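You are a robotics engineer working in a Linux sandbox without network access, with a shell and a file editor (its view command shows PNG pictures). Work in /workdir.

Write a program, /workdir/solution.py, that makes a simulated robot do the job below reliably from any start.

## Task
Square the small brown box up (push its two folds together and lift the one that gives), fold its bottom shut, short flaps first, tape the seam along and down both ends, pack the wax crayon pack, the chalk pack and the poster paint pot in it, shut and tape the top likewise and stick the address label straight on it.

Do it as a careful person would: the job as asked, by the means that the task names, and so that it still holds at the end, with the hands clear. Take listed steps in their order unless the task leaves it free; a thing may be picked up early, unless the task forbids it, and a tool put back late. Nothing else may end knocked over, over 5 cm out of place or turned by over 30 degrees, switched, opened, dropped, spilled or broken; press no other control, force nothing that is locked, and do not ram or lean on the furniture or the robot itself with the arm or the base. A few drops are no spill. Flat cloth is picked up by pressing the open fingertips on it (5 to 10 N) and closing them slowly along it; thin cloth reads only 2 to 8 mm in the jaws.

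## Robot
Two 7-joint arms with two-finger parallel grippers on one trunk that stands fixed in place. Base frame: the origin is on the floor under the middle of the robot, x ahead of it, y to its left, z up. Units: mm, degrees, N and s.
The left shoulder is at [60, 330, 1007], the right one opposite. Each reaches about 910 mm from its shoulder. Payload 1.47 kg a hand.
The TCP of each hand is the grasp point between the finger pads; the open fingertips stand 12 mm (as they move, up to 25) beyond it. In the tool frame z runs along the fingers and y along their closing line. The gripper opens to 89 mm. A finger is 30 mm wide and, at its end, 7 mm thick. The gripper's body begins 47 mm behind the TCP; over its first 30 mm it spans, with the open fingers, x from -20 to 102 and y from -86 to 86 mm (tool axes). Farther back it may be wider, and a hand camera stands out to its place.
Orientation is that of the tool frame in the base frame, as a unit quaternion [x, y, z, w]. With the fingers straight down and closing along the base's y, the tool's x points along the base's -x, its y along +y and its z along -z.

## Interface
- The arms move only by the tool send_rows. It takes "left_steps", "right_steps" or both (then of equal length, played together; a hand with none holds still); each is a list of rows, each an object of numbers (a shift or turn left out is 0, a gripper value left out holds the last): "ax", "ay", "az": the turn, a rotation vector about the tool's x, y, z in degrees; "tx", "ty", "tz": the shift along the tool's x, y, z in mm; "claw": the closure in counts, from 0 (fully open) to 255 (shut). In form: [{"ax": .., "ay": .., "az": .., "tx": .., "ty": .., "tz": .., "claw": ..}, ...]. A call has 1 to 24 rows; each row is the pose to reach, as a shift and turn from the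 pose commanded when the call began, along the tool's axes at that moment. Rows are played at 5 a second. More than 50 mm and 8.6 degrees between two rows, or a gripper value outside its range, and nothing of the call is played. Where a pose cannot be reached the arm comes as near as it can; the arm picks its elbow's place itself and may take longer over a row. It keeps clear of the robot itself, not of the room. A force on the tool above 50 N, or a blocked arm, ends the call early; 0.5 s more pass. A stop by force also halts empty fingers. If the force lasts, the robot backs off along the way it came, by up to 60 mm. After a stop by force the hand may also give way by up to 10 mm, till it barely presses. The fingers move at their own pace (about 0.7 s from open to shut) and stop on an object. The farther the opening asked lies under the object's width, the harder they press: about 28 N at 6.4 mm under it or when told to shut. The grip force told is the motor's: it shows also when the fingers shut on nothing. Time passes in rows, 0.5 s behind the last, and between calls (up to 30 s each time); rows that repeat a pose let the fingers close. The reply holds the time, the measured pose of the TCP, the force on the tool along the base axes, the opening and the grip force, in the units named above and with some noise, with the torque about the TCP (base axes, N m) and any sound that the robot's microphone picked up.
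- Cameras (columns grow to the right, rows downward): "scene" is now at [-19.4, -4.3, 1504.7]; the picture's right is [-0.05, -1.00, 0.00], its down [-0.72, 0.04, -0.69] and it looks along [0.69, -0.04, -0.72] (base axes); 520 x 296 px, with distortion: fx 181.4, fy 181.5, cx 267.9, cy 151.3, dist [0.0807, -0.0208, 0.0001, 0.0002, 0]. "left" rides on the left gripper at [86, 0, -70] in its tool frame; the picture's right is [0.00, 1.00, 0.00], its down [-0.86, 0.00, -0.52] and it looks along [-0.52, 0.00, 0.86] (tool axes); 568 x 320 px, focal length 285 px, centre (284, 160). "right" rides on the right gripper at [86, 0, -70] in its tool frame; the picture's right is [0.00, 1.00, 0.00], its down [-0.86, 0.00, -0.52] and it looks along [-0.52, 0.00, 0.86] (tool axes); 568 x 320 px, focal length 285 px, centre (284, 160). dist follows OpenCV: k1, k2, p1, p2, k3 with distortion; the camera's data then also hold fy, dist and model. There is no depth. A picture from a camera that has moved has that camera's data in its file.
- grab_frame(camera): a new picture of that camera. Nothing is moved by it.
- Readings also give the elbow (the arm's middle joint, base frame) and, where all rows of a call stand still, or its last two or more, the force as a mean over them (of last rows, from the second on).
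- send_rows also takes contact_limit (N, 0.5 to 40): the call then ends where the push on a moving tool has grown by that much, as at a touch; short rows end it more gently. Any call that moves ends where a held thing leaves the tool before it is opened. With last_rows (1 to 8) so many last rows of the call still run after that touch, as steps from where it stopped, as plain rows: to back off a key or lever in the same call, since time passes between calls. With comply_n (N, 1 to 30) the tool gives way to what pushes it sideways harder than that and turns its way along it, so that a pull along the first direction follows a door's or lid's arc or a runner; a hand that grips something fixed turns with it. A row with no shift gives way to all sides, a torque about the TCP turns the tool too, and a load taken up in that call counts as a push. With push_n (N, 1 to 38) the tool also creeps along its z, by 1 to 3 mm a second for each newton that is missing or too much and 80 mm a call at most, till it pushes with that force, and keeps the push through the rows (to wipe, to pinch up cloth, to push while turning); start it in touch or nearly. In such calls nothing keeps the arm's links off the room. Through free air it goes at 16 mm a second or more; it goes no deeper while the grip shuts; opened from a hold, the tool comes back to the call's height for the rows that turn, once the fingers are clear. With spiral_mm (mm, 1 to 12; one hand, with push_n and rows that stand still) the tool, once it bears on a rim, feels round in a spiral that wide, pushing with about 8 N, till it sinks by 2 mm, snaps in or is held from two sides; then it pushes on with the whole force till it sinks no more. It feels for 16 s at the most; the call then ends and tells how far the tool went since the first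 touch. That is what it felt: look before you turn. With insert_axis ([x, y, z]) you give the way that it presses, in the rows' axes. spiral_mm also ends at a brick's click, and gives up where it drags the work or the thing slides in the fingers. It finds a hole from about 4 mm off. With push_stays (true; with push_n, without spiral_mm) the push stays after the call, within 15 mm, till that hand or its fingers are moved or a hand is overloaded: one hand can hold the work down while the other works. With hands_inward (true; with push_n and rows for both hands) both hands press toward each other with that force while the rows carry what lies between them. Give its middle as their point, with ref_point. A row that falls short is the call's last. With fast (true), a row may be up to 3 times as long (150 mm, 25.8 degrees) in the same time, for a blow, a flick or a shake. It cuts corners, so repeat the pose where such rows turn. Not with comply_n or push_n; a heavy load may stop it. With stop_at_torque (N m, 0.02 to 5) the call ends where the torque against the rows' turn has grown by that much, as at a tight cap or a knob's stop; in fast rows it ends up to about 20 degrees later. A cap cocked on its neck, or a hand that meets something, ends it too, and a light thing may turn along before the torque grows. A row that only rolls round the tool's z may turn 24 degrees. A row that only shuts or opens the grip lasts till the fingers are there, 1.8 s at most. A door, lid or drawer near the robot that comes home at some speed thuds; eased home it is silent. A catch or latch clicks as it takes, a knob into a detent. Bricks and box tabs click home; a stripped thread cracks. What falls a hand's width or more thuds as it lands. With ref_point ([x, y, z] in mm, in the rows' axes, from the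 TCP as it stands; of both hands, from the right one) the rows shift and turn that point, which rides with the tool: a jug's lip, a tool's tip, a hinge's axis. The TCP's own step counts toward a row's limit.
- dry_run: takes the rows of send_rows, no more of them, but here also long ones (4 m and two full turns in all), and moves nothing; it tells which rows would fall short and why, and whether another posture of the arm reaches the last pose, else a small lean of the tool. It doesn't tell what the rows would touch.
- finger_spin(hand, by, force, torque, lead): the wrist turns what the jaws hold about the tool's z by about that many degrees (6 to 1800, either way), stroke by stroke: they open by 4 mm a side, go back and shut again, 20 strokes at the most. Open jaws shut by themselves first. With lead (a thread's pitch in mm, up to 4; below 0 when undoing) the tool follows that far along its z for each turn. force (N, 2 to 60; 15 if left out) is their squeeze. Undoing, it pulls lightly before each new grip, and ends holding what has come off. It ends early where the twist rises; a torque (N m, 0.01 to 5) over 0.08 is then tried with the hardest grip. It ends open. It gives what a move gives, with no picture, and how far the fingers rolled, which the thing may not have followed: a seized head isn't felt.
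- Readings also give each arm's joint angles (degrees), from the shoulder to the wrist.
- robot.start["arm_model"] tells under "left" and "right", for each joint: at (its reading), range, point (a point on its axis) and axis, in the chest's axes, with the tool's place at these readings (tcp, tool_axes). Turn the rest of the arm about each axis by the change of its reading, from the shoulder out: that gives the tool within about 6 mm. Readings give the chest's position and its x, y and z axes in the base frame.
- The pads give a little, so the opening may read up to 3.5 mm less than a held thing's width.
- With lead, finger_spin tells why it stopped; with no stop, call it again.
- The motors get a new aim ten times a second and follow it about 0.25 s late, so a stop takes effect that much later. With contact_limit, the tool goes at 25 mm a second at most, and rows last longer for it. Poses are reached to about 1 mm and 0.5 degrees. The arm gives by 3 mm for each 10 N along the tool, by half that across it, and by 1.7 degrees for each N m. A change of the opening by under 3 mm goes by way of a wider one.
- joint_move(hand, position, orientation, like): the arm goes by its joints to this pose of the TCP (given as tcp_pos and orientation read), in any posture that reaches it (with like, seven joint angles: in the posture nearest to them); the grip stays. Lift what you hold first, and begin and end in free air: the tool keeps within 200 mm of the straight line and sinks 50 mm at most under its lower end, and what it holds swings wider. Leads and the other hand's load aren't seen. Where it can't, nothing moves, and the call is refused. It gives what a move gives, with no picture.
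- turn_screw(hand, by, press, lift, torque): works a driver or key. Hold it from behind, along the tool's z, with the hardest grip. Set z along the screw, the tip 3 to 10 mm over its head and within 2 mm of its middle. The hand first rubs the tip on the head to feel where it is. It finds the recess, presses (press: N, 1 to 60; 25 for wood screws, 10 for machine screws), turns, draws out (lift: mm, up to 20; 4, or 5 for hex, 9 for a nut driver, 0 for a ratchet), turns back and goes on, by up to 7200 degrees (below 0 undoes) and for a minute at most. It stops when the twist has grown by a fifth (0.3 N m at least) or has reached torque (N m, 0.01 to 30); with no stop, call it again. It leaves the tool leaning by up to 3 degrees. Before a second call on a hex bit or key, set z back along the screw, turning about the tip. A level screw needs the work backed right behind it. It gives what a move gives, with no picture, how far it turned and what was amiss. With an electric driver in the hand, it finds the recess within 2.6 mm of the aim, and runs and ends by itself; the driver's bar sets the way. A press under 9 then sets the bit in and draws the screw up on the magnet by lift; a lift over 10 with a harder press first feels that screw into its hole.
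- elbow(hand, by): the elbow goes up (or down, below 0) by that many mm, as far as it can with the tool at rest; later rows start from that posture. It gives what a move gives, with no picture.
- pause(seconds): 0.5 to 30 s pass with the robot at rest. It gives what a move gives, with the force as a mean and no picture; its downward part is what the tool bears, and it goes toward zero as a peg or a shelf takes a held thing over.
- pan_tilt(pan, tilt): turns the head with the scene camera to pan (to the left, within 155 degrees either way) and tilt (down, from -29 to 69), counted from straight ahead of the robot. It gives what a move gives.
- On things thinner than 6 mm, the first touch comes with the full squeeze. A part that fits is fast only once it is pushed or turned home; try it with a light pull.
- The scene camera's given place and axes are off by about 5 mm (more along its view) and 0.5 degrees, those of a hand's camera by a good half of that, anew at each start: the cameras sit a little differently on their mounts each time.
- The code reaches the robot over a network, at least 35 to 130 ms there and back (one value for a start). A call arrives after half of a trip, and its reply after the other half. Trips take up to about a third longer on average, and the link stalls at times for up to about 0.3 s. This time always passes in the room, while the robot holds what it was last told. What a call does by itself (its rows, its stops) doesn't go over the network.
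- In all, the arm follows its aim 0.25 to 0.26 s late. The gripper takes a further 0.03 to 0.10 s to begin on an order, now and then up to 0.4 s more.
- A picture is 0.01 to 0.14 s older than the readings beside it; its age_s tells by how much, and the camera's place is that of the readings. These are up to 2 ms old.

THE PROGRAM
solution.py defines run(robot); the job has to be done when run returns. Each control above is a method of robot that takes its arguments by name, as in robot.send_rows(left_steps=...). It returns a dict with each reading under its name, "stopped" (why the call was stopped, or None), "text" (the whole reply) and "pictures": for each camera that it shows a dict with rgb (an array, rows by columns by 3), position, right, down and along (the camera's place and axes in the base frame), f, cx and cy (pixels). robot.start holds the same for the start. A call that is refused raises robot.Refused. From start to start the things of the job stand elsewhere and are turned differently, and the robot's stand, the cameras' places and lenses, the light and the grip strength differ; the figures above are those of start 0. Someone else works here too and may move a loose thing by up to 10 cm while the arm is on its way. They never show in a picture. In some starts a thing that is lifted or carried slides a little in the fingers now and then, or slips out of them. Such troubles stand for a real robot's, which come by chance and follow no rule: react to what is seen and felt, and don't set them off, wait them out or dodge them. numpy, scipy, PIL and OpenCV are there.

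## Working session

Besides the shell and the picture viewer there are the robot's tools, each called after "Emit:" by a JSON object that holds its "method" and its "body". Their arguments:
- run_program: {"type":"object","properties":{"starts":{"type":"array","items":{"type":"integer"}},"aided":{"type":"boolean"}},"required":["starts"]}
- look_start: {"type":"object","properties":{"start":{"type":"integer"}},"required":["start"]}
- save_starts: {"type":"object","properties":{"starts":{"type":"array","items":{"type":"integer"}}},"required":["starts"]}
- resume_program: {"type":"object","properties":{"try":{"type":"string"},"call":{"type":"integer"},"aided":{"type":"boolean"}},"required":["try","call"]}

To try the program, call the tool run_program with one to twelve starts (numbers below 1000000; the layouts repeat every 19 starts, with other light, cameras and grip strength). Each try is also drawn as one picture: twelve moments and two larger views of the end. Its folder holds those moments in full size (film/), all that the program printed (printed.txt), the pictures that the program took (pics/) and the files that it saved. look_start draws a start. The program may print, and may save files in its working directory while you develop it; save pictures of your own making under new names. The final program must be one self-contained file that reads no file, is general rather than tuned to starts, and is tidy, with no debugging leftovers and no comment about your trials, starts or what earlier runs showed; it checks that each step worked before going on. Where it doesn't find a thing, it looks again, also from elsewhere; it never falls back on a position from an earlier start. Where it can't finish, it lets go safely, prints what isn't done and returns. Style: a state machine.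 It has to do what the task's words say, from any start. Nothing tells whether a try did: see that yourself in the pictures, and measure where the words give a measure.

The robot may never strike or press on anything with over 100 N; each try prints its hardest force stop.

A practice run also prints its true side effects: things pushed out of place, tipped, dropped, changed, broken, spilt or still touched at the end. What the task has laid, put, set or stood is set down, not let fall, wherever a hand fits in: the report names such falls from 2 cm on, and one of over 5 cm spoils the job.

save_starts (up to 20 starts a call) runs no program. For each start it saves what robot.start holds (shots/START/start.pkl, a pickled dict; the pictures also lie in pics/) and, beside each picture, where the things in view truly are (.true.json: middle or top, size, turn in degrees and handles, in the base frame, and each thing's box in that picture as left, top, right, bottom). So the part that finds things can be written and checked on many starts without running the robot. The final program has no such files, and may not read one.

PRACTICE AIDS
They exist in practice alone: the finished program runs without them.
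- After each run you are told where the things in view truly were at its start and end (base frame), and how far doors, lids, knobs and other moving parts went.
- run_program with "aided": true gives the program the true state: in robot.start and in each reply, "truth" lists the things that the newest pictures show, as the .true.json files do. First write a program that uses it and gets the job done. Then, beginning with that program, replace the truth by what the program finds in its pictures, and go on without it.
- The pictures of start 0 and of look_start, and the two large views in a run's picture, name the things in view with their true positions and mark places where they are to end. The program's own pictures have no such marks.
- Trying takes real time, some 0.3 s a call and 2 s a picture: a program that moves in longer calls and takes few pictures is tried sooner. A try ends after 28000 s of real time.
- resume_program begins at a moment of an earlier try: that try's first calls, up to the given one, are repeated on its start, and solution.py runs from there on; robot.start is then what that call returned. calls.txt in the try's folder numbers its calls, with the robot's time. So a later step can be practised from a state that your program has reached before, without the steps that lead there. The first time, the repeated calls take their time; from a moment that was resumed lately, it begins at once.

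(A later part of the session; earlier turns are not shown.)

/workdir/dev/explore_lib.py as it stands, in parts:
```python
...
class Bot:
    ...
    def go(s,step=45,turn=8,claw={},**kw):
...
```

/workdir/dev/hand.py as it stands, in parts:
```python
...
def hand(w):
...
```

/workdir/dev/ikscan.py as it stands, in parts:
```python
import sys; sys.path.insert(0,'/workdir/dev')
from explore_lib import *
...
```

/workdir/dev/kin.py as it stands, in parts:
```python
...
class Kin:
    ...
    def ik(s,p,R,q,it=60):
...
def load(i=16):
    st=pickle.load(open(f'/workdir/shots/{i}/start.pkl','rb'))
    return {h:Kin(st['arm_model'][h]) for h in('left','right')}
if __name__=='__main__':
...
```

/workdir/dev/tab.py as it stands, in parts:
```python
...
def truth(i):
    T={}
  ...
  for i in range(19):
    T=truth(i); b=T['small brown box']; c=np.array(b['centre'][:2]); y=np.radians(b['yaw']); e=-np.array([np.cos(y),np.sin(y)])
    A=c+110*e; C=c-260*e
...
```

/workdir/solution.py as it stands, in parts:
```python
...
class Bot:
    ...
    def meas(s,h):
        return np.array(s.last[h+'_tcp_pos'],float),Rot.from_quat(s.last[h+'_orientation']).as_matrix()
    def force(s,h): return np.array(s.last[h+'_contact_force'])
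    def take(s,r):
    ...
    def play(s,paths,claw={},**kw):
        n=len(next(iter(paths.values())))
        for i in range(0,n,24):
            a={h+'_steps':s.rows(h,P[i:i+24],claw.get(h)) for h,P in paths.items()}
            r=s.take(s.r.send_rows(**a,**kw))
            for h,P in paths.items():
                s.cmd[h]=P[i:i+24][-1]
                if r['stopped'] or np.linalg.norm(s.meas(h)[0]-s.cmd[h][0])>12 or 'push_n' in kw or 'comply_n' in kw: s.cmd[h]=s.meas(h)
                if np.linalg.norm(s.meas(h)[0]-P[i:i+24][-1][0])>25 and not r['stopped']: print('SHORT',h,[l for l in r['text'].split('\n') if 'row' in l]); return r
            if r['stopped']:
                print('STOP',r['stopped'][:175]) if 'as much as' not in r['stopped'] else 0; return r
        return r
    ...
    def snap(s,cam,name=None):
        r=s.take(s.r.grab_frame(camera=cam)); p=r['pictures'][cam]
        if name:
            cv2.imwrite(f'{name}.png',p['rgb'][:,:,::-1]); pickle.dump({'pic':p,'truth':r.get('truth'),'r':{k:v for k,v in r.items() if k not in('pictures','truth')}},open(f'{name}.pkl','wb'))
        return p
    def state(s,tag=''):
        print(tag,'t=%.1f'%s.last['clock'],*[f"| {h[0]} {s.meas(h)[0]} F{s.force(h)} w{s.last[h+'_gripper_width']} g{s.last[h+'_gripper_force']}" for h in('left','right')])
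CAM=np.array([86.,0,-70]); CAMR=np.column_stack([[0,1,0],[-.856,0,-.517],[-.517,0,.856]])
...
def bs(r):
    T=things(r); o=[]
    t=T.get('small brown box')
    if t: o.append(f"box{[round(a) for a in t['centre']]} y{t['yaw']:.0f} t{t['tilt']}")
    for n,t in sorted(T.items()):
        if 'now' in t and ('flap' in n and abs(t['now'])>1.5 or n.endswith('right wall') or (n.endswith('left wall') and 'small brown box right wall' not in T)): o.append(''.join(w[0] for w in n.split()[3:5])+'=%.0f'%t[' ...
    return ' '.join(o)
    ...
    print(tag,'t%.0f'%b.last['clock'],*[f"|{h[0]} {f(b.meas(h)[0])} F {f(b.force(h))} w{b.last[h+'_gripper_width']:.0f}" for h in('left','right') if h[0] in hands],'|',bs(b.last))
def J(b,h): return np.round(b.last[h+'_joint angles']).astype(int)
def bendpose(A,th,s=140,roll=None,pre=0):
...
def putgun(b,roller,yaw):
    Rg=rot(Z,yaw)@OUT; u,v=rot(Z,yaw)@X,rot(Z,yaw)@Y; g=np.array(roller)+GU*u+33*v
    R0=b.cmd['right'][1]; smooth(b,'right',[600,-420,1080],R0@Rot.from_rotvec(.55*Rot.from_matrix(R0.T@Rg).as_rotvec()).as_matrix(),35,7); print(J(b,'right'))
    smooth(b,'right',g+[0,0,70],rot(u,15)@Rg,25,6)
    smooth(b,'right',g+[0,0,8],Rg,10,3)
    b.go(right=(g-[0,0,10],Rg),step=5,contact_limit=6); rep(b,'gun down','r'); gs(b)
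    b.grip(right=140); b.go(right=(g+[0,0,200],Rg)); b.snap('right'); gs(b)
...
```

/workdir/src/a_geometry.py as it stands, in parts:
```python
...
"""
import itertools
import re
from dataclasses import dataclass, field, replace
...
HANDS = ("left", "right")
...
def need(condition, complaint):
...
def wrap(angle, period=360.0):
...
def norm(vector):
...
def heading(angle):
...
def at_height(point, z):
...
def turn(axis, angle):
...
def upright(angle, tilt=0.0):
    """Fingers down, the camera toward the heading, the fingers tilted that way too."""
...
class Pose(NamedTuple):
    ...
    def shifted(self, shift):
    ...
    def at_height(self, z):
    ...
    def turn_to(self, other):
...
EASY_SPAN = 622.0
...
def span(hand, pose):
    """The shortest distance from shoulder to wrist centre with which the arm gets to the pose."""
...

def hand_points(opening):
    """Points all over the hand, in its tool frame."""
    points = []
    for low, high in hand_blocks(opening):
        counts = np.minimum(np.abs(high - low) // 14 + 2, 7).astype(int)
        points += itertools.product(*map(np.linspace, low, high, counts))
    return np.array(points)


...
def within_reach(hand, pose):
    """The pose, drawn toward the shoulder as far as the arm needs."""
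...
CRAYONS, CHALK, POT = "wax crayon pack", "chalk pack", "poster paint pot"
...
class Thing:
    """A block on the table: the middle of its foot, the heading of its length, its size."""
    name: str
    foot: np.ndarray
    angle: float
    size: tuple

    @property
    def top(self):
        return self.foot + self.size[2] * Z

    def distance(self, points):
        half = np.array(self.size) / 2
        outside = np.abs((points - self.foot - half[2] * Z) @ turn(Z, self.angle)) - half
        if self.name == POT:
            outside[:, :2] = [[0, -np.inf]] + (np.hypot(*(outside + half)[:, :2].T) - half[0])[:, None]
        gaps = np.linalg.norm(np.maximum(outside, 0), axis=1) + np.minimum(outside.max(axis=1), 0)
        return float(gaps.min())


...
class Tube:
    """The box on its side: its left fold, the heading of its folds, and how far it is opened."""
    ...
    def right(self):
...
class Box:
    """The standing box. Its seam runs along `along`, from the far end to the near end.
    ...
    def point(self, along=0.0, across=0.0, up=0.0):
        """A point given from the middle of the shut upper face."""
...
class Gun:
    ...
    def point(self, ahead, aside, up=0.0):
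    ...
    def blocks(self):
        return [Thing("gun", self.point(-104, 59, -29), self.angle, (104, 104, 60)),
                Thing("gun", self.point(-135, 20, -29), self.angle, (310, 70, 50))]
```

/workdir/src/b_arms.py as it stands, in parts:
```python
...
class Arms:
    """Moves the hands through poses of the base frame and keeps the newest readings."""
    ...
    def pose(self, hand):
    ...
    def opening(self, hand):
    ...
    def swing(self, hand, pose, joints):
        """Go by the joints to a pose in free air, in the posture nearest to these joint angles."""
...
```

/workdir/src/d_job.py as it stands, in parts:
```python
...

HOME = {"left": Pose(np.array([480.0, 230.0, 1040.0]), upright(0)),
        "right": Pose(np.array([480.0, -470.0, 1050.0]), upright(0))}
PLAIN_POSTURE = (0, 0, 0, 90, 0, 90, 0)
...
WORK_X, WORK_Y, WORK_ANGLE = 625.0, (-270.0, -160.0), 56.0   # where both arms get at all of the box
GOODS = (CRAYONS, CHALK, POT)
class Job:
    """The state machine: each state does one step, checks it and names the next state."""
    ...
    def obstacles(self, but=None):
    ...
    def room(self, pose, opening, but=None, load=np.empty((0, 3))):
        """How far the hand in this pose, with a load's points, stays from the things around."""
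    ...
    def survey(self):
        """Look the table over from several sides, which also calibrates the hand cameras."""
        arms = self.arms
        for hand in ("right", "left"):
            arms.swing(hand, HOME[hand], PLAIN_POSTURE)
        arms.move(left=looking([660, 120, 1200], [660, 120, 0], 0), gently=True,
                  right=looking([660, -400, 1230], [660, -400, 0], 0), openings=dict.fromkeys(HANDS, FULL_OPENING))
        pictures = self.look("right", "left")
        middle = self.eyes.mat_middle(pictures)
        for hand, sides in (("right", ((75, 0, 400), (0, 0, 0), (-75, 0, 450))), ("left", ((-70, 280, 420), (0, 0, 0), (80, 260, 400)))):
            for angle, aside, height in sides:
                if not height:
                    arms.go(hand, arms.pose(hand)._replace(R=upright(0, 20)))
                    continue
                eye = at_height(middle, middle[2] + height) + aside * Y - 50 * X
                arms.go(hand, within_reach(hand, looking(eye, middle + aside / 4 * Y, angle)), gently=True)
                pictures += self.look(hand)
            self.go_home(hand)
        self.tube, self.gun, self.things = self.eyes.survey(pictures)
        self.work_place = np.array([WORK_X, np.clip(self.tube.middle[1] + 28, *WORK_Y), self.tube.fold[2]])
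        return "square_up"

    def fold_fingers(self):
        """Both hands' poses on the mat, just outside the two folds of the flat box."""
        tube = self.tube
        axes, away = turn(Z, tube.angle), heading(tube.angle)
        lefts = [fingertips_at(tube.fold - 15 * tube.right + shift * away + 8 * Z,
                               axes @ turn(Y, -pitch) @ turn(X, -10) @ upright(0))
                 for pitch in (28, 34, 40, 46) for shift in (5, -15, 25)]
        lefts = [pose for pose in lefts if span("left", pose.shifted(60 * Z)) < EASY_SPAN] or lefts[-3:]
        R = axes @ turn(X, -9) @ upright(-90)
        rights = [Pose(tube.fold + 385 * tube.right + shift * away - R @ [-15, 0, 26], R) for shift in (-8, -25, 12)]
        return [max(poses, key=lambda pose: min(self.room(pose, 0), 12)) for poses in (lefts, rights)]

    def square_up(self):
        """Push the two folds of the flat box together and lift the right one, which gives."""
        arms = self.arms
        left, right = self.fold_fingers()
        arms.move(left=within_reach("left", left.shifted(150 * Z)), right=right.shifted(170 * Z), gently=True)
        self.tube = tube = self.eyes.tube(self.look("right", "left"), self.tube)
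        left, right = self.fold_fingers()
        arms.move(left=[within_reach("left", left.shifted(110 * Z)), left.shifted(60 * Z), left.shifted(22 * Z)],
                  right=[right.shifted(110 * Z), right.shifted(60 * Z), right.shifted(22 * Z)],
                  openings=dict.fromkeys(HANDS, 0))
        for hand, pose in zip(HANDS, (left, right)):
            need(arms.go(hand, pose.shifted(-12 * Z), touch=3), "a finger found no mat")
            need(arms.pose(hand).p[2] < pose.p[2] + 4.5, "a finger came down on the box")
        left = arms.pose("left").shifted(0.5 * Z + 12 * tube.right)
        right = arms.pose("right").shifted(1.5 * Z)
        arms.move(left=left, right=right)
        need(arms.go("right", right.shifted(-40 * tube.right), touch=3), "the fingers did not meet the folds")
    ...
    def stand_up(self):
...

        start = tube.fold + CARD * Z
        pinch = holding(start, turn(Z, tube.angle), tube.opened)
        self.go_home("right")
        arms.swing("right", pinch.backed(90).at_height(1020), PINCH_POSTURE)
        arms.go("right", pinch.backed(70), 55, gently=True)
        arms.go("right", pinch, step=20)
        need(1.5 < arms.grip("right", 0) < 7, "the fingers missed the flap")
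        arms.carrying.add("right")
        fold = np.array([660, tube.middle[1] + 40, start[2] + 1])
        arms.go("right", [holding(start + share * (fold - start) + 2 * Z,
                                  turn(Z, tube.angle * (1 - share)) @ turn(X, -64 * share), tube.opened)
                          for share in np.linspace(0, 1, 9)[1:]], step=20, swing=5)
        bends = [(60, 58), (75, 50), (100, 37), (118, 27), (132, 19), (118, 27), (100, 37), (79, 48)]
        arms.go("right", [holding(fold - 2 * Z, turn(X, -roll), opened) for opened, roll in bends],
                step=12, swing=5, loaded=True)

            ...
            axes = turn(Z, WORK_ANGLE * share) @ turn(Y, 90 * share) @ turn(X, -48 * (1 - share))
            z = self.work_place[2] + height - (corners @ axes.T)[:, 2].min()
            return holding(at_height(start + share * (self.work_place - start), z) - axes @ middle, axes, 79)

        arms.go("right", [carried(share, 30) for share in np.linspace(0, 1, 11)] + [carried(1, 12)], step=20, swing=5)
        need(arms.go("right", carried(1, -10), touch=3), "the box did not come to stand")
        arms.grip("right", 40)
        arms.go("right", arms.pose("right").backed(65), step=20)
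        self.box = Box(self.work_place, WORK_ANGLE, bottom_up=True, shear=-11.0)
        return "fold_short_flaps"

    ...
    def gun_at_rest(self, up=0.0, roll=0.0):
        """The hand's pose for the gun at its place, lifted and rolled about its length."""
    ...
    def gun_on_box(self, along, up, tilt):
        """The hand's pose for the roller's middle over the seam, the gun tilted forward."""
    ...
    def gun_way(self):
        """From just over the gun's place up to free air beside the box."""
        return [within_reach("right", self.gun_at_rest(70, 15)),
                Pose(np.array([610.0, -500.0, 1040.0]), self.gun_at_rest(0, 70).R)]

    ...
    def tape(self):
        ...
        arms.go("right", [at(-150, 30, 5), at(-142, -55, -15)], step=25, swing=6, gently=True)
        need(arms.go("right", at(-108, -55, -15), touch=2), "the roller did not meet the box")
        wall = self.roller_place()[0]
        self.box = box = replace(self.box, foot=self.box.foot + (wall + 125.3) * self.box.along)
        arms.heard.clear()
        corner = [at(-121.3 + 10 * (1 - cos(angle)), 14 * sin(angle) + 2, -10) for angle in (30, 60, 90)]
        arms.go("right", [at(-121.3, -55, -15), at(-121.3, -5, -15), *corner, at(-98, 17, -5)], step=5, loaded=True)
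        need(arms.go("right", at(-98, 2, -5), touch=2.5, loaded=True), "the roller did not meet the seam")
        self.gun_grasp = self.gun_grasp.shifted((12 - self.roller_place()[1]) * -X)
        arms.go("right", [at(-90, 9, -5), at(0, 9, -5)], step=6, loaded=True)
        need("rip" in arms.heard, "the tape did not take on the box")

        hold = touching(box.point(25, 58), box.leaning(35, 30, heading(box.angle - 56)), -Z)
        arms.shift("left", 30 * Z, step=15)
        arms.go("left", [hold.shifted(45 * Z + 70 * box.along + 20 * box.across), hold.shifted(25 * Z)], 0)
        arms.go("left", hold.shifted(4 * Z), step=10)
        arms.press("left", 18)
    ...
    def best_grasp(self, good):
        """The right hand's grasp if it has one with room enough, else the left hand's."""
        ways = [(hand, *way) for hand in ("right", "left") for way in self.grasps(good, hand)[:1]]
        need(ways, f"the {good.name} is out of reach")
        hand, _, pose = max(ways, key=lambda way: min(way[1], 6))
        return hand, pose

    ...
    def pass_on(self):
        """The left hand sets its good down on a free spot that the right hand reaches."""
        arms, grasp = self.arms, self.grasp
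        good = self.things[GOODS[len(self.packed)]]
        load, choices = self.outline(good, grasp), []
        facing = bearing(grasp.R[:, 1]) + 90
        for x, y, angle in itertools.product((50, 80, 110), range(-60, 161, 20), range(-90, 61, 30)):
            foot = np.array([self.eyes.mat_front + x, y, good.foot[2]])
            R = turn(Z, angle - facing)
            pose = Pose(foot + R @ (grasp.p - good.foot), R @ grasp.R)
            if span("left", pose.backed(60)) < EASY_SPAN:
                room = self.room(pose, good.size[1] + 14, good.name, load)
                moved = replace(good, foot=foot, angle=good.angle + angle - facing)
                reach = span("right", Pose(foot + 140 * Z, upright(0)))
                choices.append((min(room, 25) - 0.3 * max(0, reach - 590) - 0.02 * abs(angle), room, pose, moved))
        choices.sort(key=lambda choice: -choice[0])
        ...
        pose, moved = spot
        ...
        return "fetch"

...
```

```bash
cd /workdir; sed -i 's/self.gun_grasp.shifted((12 - self.roller_place()\[1\]) \* -X)/self.gun_grasp.shifted((12.3 - self.roller_place()[1]) * X)/' src/d_job.py
cat > src/c_vision.py <<'E'


class Eyes:
    pass
E
cat > dev/harness.py <<'E'


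# ================================================================ DEV HARNESS
import pickle, sys, traceback, time
from numpy import array
np.set_printoptions(precision=1, suppress=True, linewidth=200)
LOG = open("log.txt", "w")
class Dev: calls = CALL0; looks = 0; state = ""; job = None; truth = {}
def log(*a): print(*a, file=LOG, flush=True)
def ints(v): return " ".join("%.0f" % a for a in v)
def where():
    f = sys._getframe()
    while f and not (f.f_code.co_name == Dev.state and "self" in f.f_locals): f = f.f_back
    return f.f_lineno if f else 0
def brief(T):
    o = []
    t = T.get("small brown box")
    if t: o.append(f"box[{ints(t['centre'])}] y{t['yaw']:.0f} t{t['tilt']}")
    for n, t in sorted(T.items()):
        if "now" in t and ("flap" in n and abs(t["now"]) > 2.5 or n.endswith("right wall")): o.append("".join(w[0] for w in n.split()[3:5]) + "=%.0f" % t["now"])
    return " ".join(o)
def things_of(r):
    t = r.get("truth") or []
    if isinstance(t, dict): t = t.get("things", t)
    return {a["name"]: a for a in t}
_call = Arms.call
def call(self, control, **kw):
    try: r = _call(self, control, **kw)
    except Trouble as e: log("REFUSED", e); raise
    Dev.calls += 1
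    if control == "grab_frame": return r
    hs = [h for h in HANDS if h + "_steps" in kw or kw.get("hand") == h]
    extra = [l[:200] for l in r["text"].split("\n") if "heard" in l or "out of reach" in l]
    if r["stopped"]: extra.append("TOUCH" if "as much as" in r["stopped"] else "STOP " + r["stopped"][:120])
    log(Dev.calls, "L%d" % where(), "t%.0f" % r["clock"], *[f"|{h[0]} {ints(self.pose(h).p)} F {ints(self.force(h))} w{self.opening(h):.0f} J {ints(r[h + '_joint angles'])}" for h in hs],
        *[f"|({h[0]} F {ints(self.force(h))})" for h in HANDS if h not in hs and norm(self.force(h)) > 2.5], "|", brief(things_of(r)), *extra)
    return r
Arms.call = call
def keep(arms, hand):
    r = arms.call("grab_frame", camera=hand); p = r["pictures"][hand]; T = things_of(r)
    name = "v%03d_%s_%s" % (Dev.calls, Dev.state, hand[0])
    cv2.imwrite(name + ".png", p["rgb"][:, :, ::-1])
    job = Dev.job
    pickle.dump(dict(cam={k: v for k, v in p.items() if k != "rgb"}, hand=hand, truth=T, line=where(), memory=memory(job),
                     readings={k: v for k, v in arms.readings.items() if k.startswith(HANDS)}), open(name + ".pkl", "wb"))
    log(Dev.calls, "LOOK", name, brief(T))
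    return p, T
def memory(job):
    with np.printoptions(precision=4, floatmode="maxprec", threshold=10**6):
        return repr(dict(job={k: v for k, v in job.__dict__.items() if k not in ("arms", "eyes")},
                         eyes={k: v for k, v in job.eyes.__dict__.items() if k in getattr(job.eyes, "KEEP", ())}, carrying=job.arms.carrying))
class TruthEyes:
    KEEP = ("mat_front",)
    mat_front = 510.0
    def picture(self, arms, hand):
        p, T = keep(arms, hand); return T
    def merged(self, pics):
        T = {}
        for p in pics: T.update(p)
        return T
    def mat_middle(self, pics):
        return at_height(self.tube(pics, None).middle, 732)
    def tube(self, pics, prior):
        T = self.merged(pics); t = T["small brown box"]
        th = [T[n]["now"] for n in ("small brown box right wall", "small brown box left wall") if n in T]
        return Tube(at_height(np.array(t["centre"]) - 112 * heading(t["yaw"]), 732), t["yaw"] + 90, th[0] if th else prior.opened)
    def gun(self, pics, prior):
        t = self.merged(pics)["red tape gun"]
        return Gun(at_height(np.array(t["centre"]) + turn(Z, t["yaw"]) @ [143.5, -50, 0], 759), t["yaw"])
    def thing(self, pics, prior):
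        t = self.merged(pics)[prior.name]
        return Thing(prior.name, at_height(t["centre"], 805 if prior.name == LABEL else 730), wrap(t["yaw"] + 90, 180), SIZES[prior.name])
    def survey(self, pics):
        return self.tube(pics, None), self.gun(pics, None), {n: self.thing(pics, Thing(n, None, 0, 0)) for n in SIZES}
    def box(self, pics, prior):
        T = self.merged(pics); t = T["small brown box"]; a = t["yaw"] + 90; pre = "small brown box "
        th = [T[pre + n]["now"] for n in ("right wall", "left wall") if pre + n in T] + [180 - T[pre + n]["now"] for n in ("back wall",) if pre + n in T]
        s = 1 if prior.bottom_up else -1
        shear = s * (th[0] - 90) if th else prior.shear
        names = dict(near="left", far="right", left="back" if s > 0 else "front", right="front" if s > 0 else "back")
        flaps = {k: T.get(pre + v + (" bottom flap" if s > 0 else " top flap"), {"now": prior.flaps[k]})["now"] for k, v in names.items()}
        box = Box(at_height(np.array(t["centre"]) + s * HALF_WIDTH * heading(a + shear), 732), a, prior.bottom_up, shear, flaps)
        log("   box", ints(box.foot), a, shear, flaps, "tilt", t["tilt"])
        need(abs(t["tilt"] - 90) < 6, "the box does not stand")
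        return box
def run(robot):
    job = Dev.job = Job(Arms(robot), TruthEyes() if TRUTH else Eyes())
    state = "survey"
    if MEMORY:
        m = eval(MEMORY[1]); job.__dict__.update(m["job"]); job.eyes.__dict__.update(m["eyes"]); job.arms.carrying = m["carrying"]; state = MEMORY[0]
    try:
        while state and not (state == STOP[0] and STOP[1] <= 1):
            if state == STOP[0]: STOP[1] -= 1
            Dev.state = state; log("=====", state, Dev.calls)
            open("mem_%03d_%s.txt" % (Dev.calls, state), "w").write(memory(job))
            state = getattr(job, state)()
        print("END", state, Dev.calls)
    except Exception as e:
        tb = traceback.extract_tb(sys.exc_info()[2]); log(traceback.format_exc())
        print("FAIL", Dev.state, "call", Dev.calls, [f.lineno for f in tb if f.name == Dev.state], repr(e)[:200])
        for h in HANDS: keep(job.arms, h)
E
cat > dev/build.py <<'E'
"""build.py [--truth] [--stop state[:n]] [--resume mem_file] [--final]"""
import sys,glob,re,os
a=sys.argv[1:]; opt=lambda k,d=None: a[a.index(k)+1] if k in a else d
src=''.join(open(f).read() for f in sorted(glob.glob('/workdir/src/[a-d]_*.py')))
if '--final' not in a:
    st=opt('--stop','none').split(':'); mem=None; call=0
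    if opt('--resume'):
        m=re.match(r'mem_(\d+)_(\w+)\.txt',os.path.basename(opt('--resume'))); call=int(m.group(1)); mem=(opt('--state',m.group(2)),open(opt('--resume')).read())
    src+=f"\nTRUTH={'--truth' in a}; STOP={[st[0],int(st[1]) if len(st)>1 else 1]}; CALL0={call}; MEMORY={mem!r}\n"+open('/workdir/dev/harness.py').read()
open('/workdir/solution.py','w').write(src); compile(src,'solution.py','exec'); print('built',src.count('\n'),'lines')
E
cat > dev/mock.py <<'E'
import sys,glob,pickle,numpy as np
sys.path.insert(0,'/workdir/dev')
from scipy.spatial.transform import Rotation as Rot
from scipy.spatial import cKDTree
from kin import Kin
import tab
src=''.join(open(f).read() for f in sorted(glob.glob('/workdir/src/[a-d]_*.py')))
import types; M=types.ModuleType('sol'); sys.modules['sol']=M; exec(compile(src,'sol','exec'),M.__dict__)
M.need=lambda c,m:None
class S: state=''; job=None; notes={}
def line():
    f=sys._getframe()
    while f and f.f_code.co_name!=S.state: f=f.f_back
    return f.f_lineno if f else 0
def note(kind,val,bad,extra=''):
    if bad:
        k=(S.state,kind); 
        if k not in S.notes or bad>S.notes[k][0]: S.notes[k]=(bad,round(val),line(),extra)
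class Mock:
    class Refused(Exception): pass
    def __init__(s,i):
        s.start=pickle.load(open(f'/workdir/shots/{i}/start.pkl','rb')); s.K={h:Kin(s.start['arm_model'][h]) for h in M.HANDS}
        s.q={h:np.array(s.start[h+'_joint angles']) for h in M.HANDS}; s.w=dict(left=89.,right=89.)
        s.P={h:M.Pose(np.array(s.start[h+'_tcp_pos']),Rot.from_quat(s.start[h+'_orientation']).as_matrix()) for h in M.HANDS}; s.t=0; s.n=0
    def reply(s):
        r=dict(stopped=None,text='',clock=s.t); s.n+=1
        for h in M.HANDS: r.update({h+'_tcp_pos':s.P[h].p,h+'_orientation':Rot.from_matrix(s.P[h].R).as_quat(),h+'_gripper_width':s.w[h],h+'_contact_force':np.zeros(3)})
        return r
    def check(s,hs):
        pts={h:M.hand_points(s.w[h])@s.P[h].R.T+s.P[h].p for h in M.HANDS}
        d=cKDTree(pts['left']).query(pts['right'])[0].min(); note('hands',d,max(0,22-d))
        for h in hs:
            sp=M.span(h,s.P[h]); note(h[0]+' span',sp,max(0,sp-632,150-sp))
            q,e=s.K[h].ik(*s.P[h],s.q[h]); 
            if e<1:
                q2=q+np.clip(.15*(np.array([0,0,0,0,0,0,0])),-1,1)
            s.q[h]=q; note(h[0]+' ik',e,max(0,e-2),q.round().astype(int).tolist())
            if S.job.gun and S.state!='survey':
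                for t in S.job.obstacles():
                    if t.name=='box' or (t.name=='gun' and 'gun' in S.state) or (S.state in('fetch','pass_on','pack') and t.name==M.GOODS[min(2,len(S.job.packed))]) or (t.name==M.LABEL and 'label' in S.state): continue
                    d=t.distance(pts[h]); note(h[0]+' '+t.name,d,max(0,10-d))
            on=pts[h][pts[h][:,0]>490]
            if len(on) and S.state not in('square_up',): z=on[:,2].min()-730; note(h[0]+' table',z,max(0,-z))
    def send_rows(s,left_steps=None,right_steps=None,**kw):
        st={h:v for h,v in zip(M.HANDS,(left_steps,right_steps)) if v}; P0=dict(s.P); n=len(next(iter(st.values()))); assert n<=24
        for i in range(n):
            for h,rows in st.items():
                r=rows[i]; new=M.Pose(P0[h].p+P0[h].R@[r['tx'],r['ty'],r['tz']],P0[h].R@Rot.from_rotvec([r['ax'],r['ay'],r['az']],degrees=True).as_matrix())
                assert M.norm(new.p-s.P[h].p)<50 and M.norm(new.turn_to(s.P[h]))<8.6,(S.state,line())
                s.t+=max(.2,M.norm(new.p-s.P[h].p)/25*('contact_limit' in kw))/len(st); s.P[h]=new
                if 'claw' in r: s.w[h]=89*(1-r['claw']/255)
            s.check(st)
        s.t+=.6; return s.reply()
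    def joint_move(s,hand,position,orientation,like):
        s.P[hand]=M.Pose(np.array(position),Rot.from_quat(orientation).as_matrix()); s.q[hand],e=s.K[hand].ik(*s.P[hand],like,300); s.t+=4; s.check([hand]); return s.reply()
    def pause(s,seconds): return s.reply()
class E:
    mat_front=510.
    def __init__(s,i):
        s.T=tab.truth(i)
        if i==16: s.T={**tab.truth(10),**s.T}
    def picture(s,arms,hand): s.n=getattr(s,'n',0)+1
    def mat_middle(s,p): return s.survey(0)[0].middle
    def survey(s,p):
        T=s.T; t=T['small brown box']; g=T['red tape gun']
        return (M.Tube(M.at_height(np.array(t['centre'])-112*M.heading(t['yaw']),732),t['yaw']+90),M.Gun(M.at_height(np.array(g['centre'])+M.turn(M.Z,g['yaw'])@[143.5,-50,0],759),g['yaw']),
          {n:M.Thing(n,M.at_height(T[n]['centre'],805 if n==M.LABEL else 730),M.wrap(T[n]['yaw']+90,180),M.SIZES[n]) for n in M.SIZES})
    tube=gun=thing=box=lambda s,p,prior:prior
for i in map(int,sys.argv[1:]):
    r=Mock(i); S.notes={}; job=S.job=M.Job(M.Arms(r),E(i)); state='survey'; seq=[]
    while state:
        S.state=state; seq.append(state)
        try: state=getattr(job,state)()
        except Exception as e:
            import traceback; print(traceback.format_exc()[-600:]); break
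    print('==',i,'t',round(r.t),'calls',r.n,'pics',job.eyes.n,'relays',seq.count('pass_on'),'tilt',round(np.degrees(np.arcsin(job.gun_grasp.R[0,2]))) if job.gun_grasp else None)
    for k,v in S.notes.items(): print('  ',*k,*v[1:])
E
python dev/build.py --truth; time python dev/mock.py 0 4
```

```text
built 1140 lines
== 0 t 713 calls 304 pics 39 relays 2 tilt 0
   square_up r gun 2 544 
   stand_up r ik 2 624 [36, 73, -115, 26, -95, -93, 38]
   fold_short_flaps r ik 80 645 [10, 61, -77, 23, -113, -92, -70]
   fold_short_flaps hands 17 651 
   fold_long_flaps r ik 83 696 [4, 35, -8, 45, -173, -92, -76]
   take_gun r ik 255 741 [-30, 71, 38, 23, -173, -85, -173]
   take_gun r span 658 741 
   tape r span 655 753 
   tape r ik 411 777 [-6, 111, 122, 1, -173, -87, -173]
   put_gun_back r ik 331 793 [-38, 69, 45, 26, -173, -93, -173]
   put_gun_back r span 657 793 
   put_gun_back r table -6 795 
   turn_over l ik 30 831 [-80, 116, 74, 164, 172, 53, 65]
   turn_over r ik 43 818 [-4, 26, 10, 59, -173, -84, -50]
   spread_flaps r ik 18 850 [10, 56, -6, 29, -173, -92, -124]
   fetch r ik 82 904 [37, 54, -19, 39, -164, -83, -153]
   pack r ik 451 973 [26, 68, -9, 19, -173, -93, -173]
   pass_on l table -4 947 
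   tape l ik 39 767 [-136, -61, 142, 53, -95, -54, 169]
   put_gun_back l ik 50 791 [-137, -59, 143, 53, -98, -55, 169]
   take_label l label feeder 6 1000 
   stick_label r ik 108 1031 [-12, 32, -6, 60, -173, -92, -169]
== 4 t 740 calls 308 pics 39 relays 2 tilt 0
   square_up r span 679 537 
   square_up r ik 27 537 [-10, 62, -8, 32, 1, 79, 46]
   square_up r gun 9 544 
   fold_short_flaps r ik 97 645 [-1, 43, -10, 37, -173, -84, -61]
   fold_short_flaps hands 17 651 
   fold_long_flaps r ik 82 696 [-1, 34, -8, 45, -173, -93, -70]
   take_gun r ik 242 741 [-52, 62, 48, 41, -173, -84, -173]
   take_gun r span 641 741 
   tape r span 137 773 
   tape r ik 388 777 [-5, 108, 120, 0, -173, -87, -173]
   put_gun_back r ik 261 793 [-44, 69, 55, 30, -173, -87, -173]
   put_gun_back r span 642 793 
   put_gun_back r table -6 795 
   turn_over l ik 29 831 [-80, 116, 74, 164, 172, 53, 65]
   turn_over r ik 85 818 [6, 37, -8, 52, -173, -84, -55]
   spread_flaps r ik 45 850 [1, 36, -11, 53, -173, -88, -64]
   pass_on l address label 9 947 
   pass_on l table -9 947 
   fetch r ik 477 904 [70, 88, -47, -1, -173, -93, -173]
   fetch hands 1 913 
   pack hands 1 965 
   pack r ik 475 965 [70, 89, -48, -1, -173, -93, -173]
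   tape l ik 45 767 [-135, -63, 143, 48, -95, -51, 173]
   put_gun_back l ik 55 791 [-136, -61, 144, 48, -97, -52, 173]
   take_label l label feeder 6 1000 
   stick_label r ik 105 1031 [-11, 31, -7, 60, -173, -92, -170]
real	3m26.839s
user	3m19.098s
sys	0m0.474s
```

```bash
cd /workdir; python - <<'E'
def sub(f,pairs):
    s=open(f).read()
    for a,b in pairs:
        assert s.count(a)==1,(s.count(a),a)
        s=s.replace(a,b)
    open(f,'w').write(s)
sub('src/a_geometry.py',[
('import itertools\n','import functools\nimport itertools\n'),
('def hand_points(opening):','@functools.cache\ndef hand_points(opening):'),
('''    size: tuple

''','''    size: tuple

    @property
    def round(self):
        return self.name in (POT, "tape roll")

'''),
('if self.name == POT:\n            outside','if self.round:\n            outside'),
('Thing("gun", self.point(-104, 59, -29), self.angle, (104, 104, 60))','Thing("tape roll", self.point(-104, 59, -29), self.angle, (108, 108, 60))'),
])
sub('src/d_job.py',[
('np.array([480.0, 230.0, 1040.0])','np.array([470.0, 360.0, 1050.0])'),
('''        lefts = [pose for pose in lefts if span("left", pose.shifted(60 * Z)) < EASY_SPAN] or lefts[-3:]
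        R = axes @ turn(X, -9) @ upright(-90)
        rights = [Pose(tube.fold + 385 * tube.right + shift * away - R @ [-15, 0, 26], R) for shift in (-8, -25, 12)]
        return [max(poses, key=lambda pose: min(self.room(pose, 0), 12)) for poses in (lefts, rights)]
''','''        rights = [Pose(tube.fold + 385 * tube.right + shift * away + pitch / 8 * Z - R @ [-15, 0, 26], R)
                  for pitch in (0, 8, 16, 24) for R in [axes @ turn(Y, -pitch) @ turn(X, -9) @ upright(-90)]
                  for shift in (-8, -25, 12)]
        return [max(poses, key=lambda pose: min(self.room(pose, 0), 12, EASY_SPAN + 12 - span(hand, pose.shifted(60 * Z))))
                for hand, poses in zip(HANDS, (lefts, rights))]
'''),
('right=right.shifted(170 * Z), gently=True)','right=within_reach("right", right.shifted(170 * Z)), gently=True)'),
('right=[right.shifted(110 * Z), right.shifted(60 * Z)','right=[within_reach("right", right.shifted(110 * Z)), right.shifted(60 * Z)'),
('''        self.box = Box(self.work_place, WORK_ANGLE, bottom_up=True, shear=-11.0)
''','''        aside = np.array([440.0, -560.0, 1080.0])
        arms.go("right", [arms.pose("right").shifted(40 * Z - 40 * X), arms.pose("right")._replace(p=aside)])
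        arms.swing("right", Pose(aside, upright(-90)), PLAIN_POSTURE)
        self.box = Box(self.work_place, WORK_ANGLE, bottom_up=True, shear=-11.0)
'''),
('Pose(np.array([610.0, -500.0, 1040.0]), self.gun_at_rest(0, 70).R)]','Pose(np.array([600.0, -450.0, 1040.0]), turn(Z, -20 - self.gun.angle) @ self.gun_at_rest(0, 70).R)]'),
])
sub('dev/mock.py',[("M.hand_points(s.w[h])","M.hand_points(round(s.w[h]))"),("s.K[h].ik(*s.P[h],s.q[h]); ","s.K[h].ik(*s.P[h],s.q[h],8); "),("t.name=='gun' and","t.name in('gun','tape roll') and")])
E
cat > dev/sub.py <<'E'
def sub(f,pairs):
    s=open(f).read()
    for a,b in pairs:
        assert s.count(a)==1,(s.count(a),a)
        s=s.replace(a,b)
    open(f,'w').write(s)
E
python dev/build.py --truth --stop take_gun; (time python dev/mock.py 4 ) 2>&1 & python dev/mock.py 9 ; wait
```

```text
built 1150 lines
== 9 t 722 calls 297 pics 38 relays 1 tilt 40
   fold_short_flaps hands 17 661 
   take_gun r span 632 750 
   tape r span 660 763 
   tape r ik 13 763 [-31, 65, 44, 32, 11, 80, 118]
   put_gun_back r span 638 804 
   put_gun_back r table -6 805 
   turn_over l ik 29 841 [-80, 116, 74, 164, 172, 53, 65]
   fetch r chalk pack 8 923 
   tape l ik 46 777 [-135, -63, 143, 48, -95, -51, 173]
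   put_gun_back l ik 55 801 [-136, -61, 144, 48, -97, -52, 173]
   put_gun_back r ik 139 804 [-172, -87, 98, 65, 124, 85, -94]
   take_label l ik 145 1009 [78, 116, -91, 85, -172, 43, 13]
   take_label l label feeder 7 1010 
   stick_label l ik 47 1021 [91, 116, -101, 105, -173, 44, 23]
== 4 t 755 calls 310 pics 39 relays 2 tilt 0
   square_up r tape roll -7 551 
   fold_short_flaps hands 17 661 
   tape r span 137 783 
   put_gun_back r table -6 805 
   turn_over l ik 29 841 [-80, 116, 74, 164, 172, 53, 65]
   pass_on l address label 9 957 
   pass_on l table -9 957 
   take_label l ik 62 999 [170, -59, -101, 73, 94, -73, -107]
   take_label l label feeder 6 1010 

real	0m21.708s
user	0m20.888s
sys	0m0.220s
```

```bash
cd /workdir; cat > dev/load.py <<'E'
import sys,glob,types
sys.path.insert(0,'/workdir/dev')
src=''.join(open(f).read() for f in sorted(glob.glob('/workdir/src/[a-d]_*.py')))
M=types.ModuleType('sol'); sys.modules['sol']=M; exec(compile(src,'sol','exec'),M.__dict__)
globals().update({k:v for k,v in M.__dict__.items() if not k.startswith('__')})
np.set_printoptions(precision=1,suppress=True,linewidth=170)
E
python - <<'E'
import sys; sys.path.insert(0,'dev')
from load import *
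import tab
j=Job(None,None)
for yc in(-270,-160):
  for tilt in(0,10,20,30,40):
    j.box=Box(np.array([625,yc,732.]),56,True); j.gun_grasp=Pose(np.array([-178,33,2.]),upright(0,tilt))
    print(yc,tilt,[round(span('right',j.gun_on_box(*a))) for a in((-150,30,5),(-150,30,25),(-142,-55,-15),(-121,-5,-15),(-121,-5,-5),(-111,16,-10),(0,9,-5),(108,10,50),(124,-8,70),(124,-56,70),(124,-56,40),(165,40,30),(0,80,10))])
for i in range(19):
    if i==16: continue
    g=tab.truth(i)['red tape gun']; j.gun=Gun(at_height(np.array(g['centre'])+turn(Z,g['yaw'])@[143.5,-50,0],759),g['yaw']); o=[]
    for tilt in(0,10,20,30,40):
        j.gun_grasp=Pose(np.array([-178,33,2.]),upright(0,tilt)); o.append(round(span('right',j.gun_at_rest(25))))
    print(i,o)
E
sed -n 549,552p solution.py
```

```text
-270 0 [549, 489, 591, 573, 545, 552, 431, 184, 141, 147, 187, 200, 408]
-270 10 [555, 482, 603, 589, 555, 567, 444, 174, 138, 142, 176, 203, 417]
-270 20 [565, 480, 620, 608, 569, 585, 461, 172, 149, 158, 172, 214, 432]
-270 30 [579, 482, 639, 630, 587, 606, 481, 175, 143, 156, 175, 232, 450]
-270 40 [595, 490, 661, 655, 607, 629, 506, 186, 137, 142, 184, 258, 473]
-160 0 [520, 464, 558, 541, 515, 522, 411, 224, 209, 211, 224, 236, 393]
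-160 10 [527, 459, 570, 556, 525, 536, 423, 224, 223, 223, 224, 239, 403]
-160 20 [538, 461, 586, 576, 540, 555, 440, 224, 212, 218, 224, 250, 419]
-160 30 [554, 467, 607, 600, 560, 577, 463, 230, 206, 210, 227, 270, 441]
-160 40 [574, 479, 631, 626, 583, 604, 490, 246, 218, 218, 240, 299, 467]
0 [583, 546, 512, 484, 463]
1 [636, 604, 576, 553, 535]
2 [648, 611, 578, 550, 528]
3 [618, 582, 551, 524, 503]
4 [607, 570, 536, 508, 486]
5 [639, 608, 581, 558, 540]
6 [652, 616, 585, 558, 538]
7 [660, 627, 599, 574, 556]
8 [642, 607, 575, 548, 527]
9 [712, 684, 659, 639, 623]
10 [587, 551, 519, 492, 472]
11 [617, 581, 550, 523, 503]
12 [563, 525, 492, 464, 442]
13 [604, 567, 534, 506, 485]
14 [591, 554, 520, 492, 471]
15 [589, 552, 518, 489, 468]
17 [626, 594, 566, 542, 524]
18 [588, 554, 522, 497, 477]
                  openings=dict.fromkeys(HANDS, 0))
        for hand, pose in zip(HANDS, (left, right)):
            need(arms.go(hand, pose.shifted(-12 * Z), touch=3), "a finger found no mat")
            need(arms.pose(hand).p[2] < pose.p[2] + 4.5, "a finger came down on the box")
```

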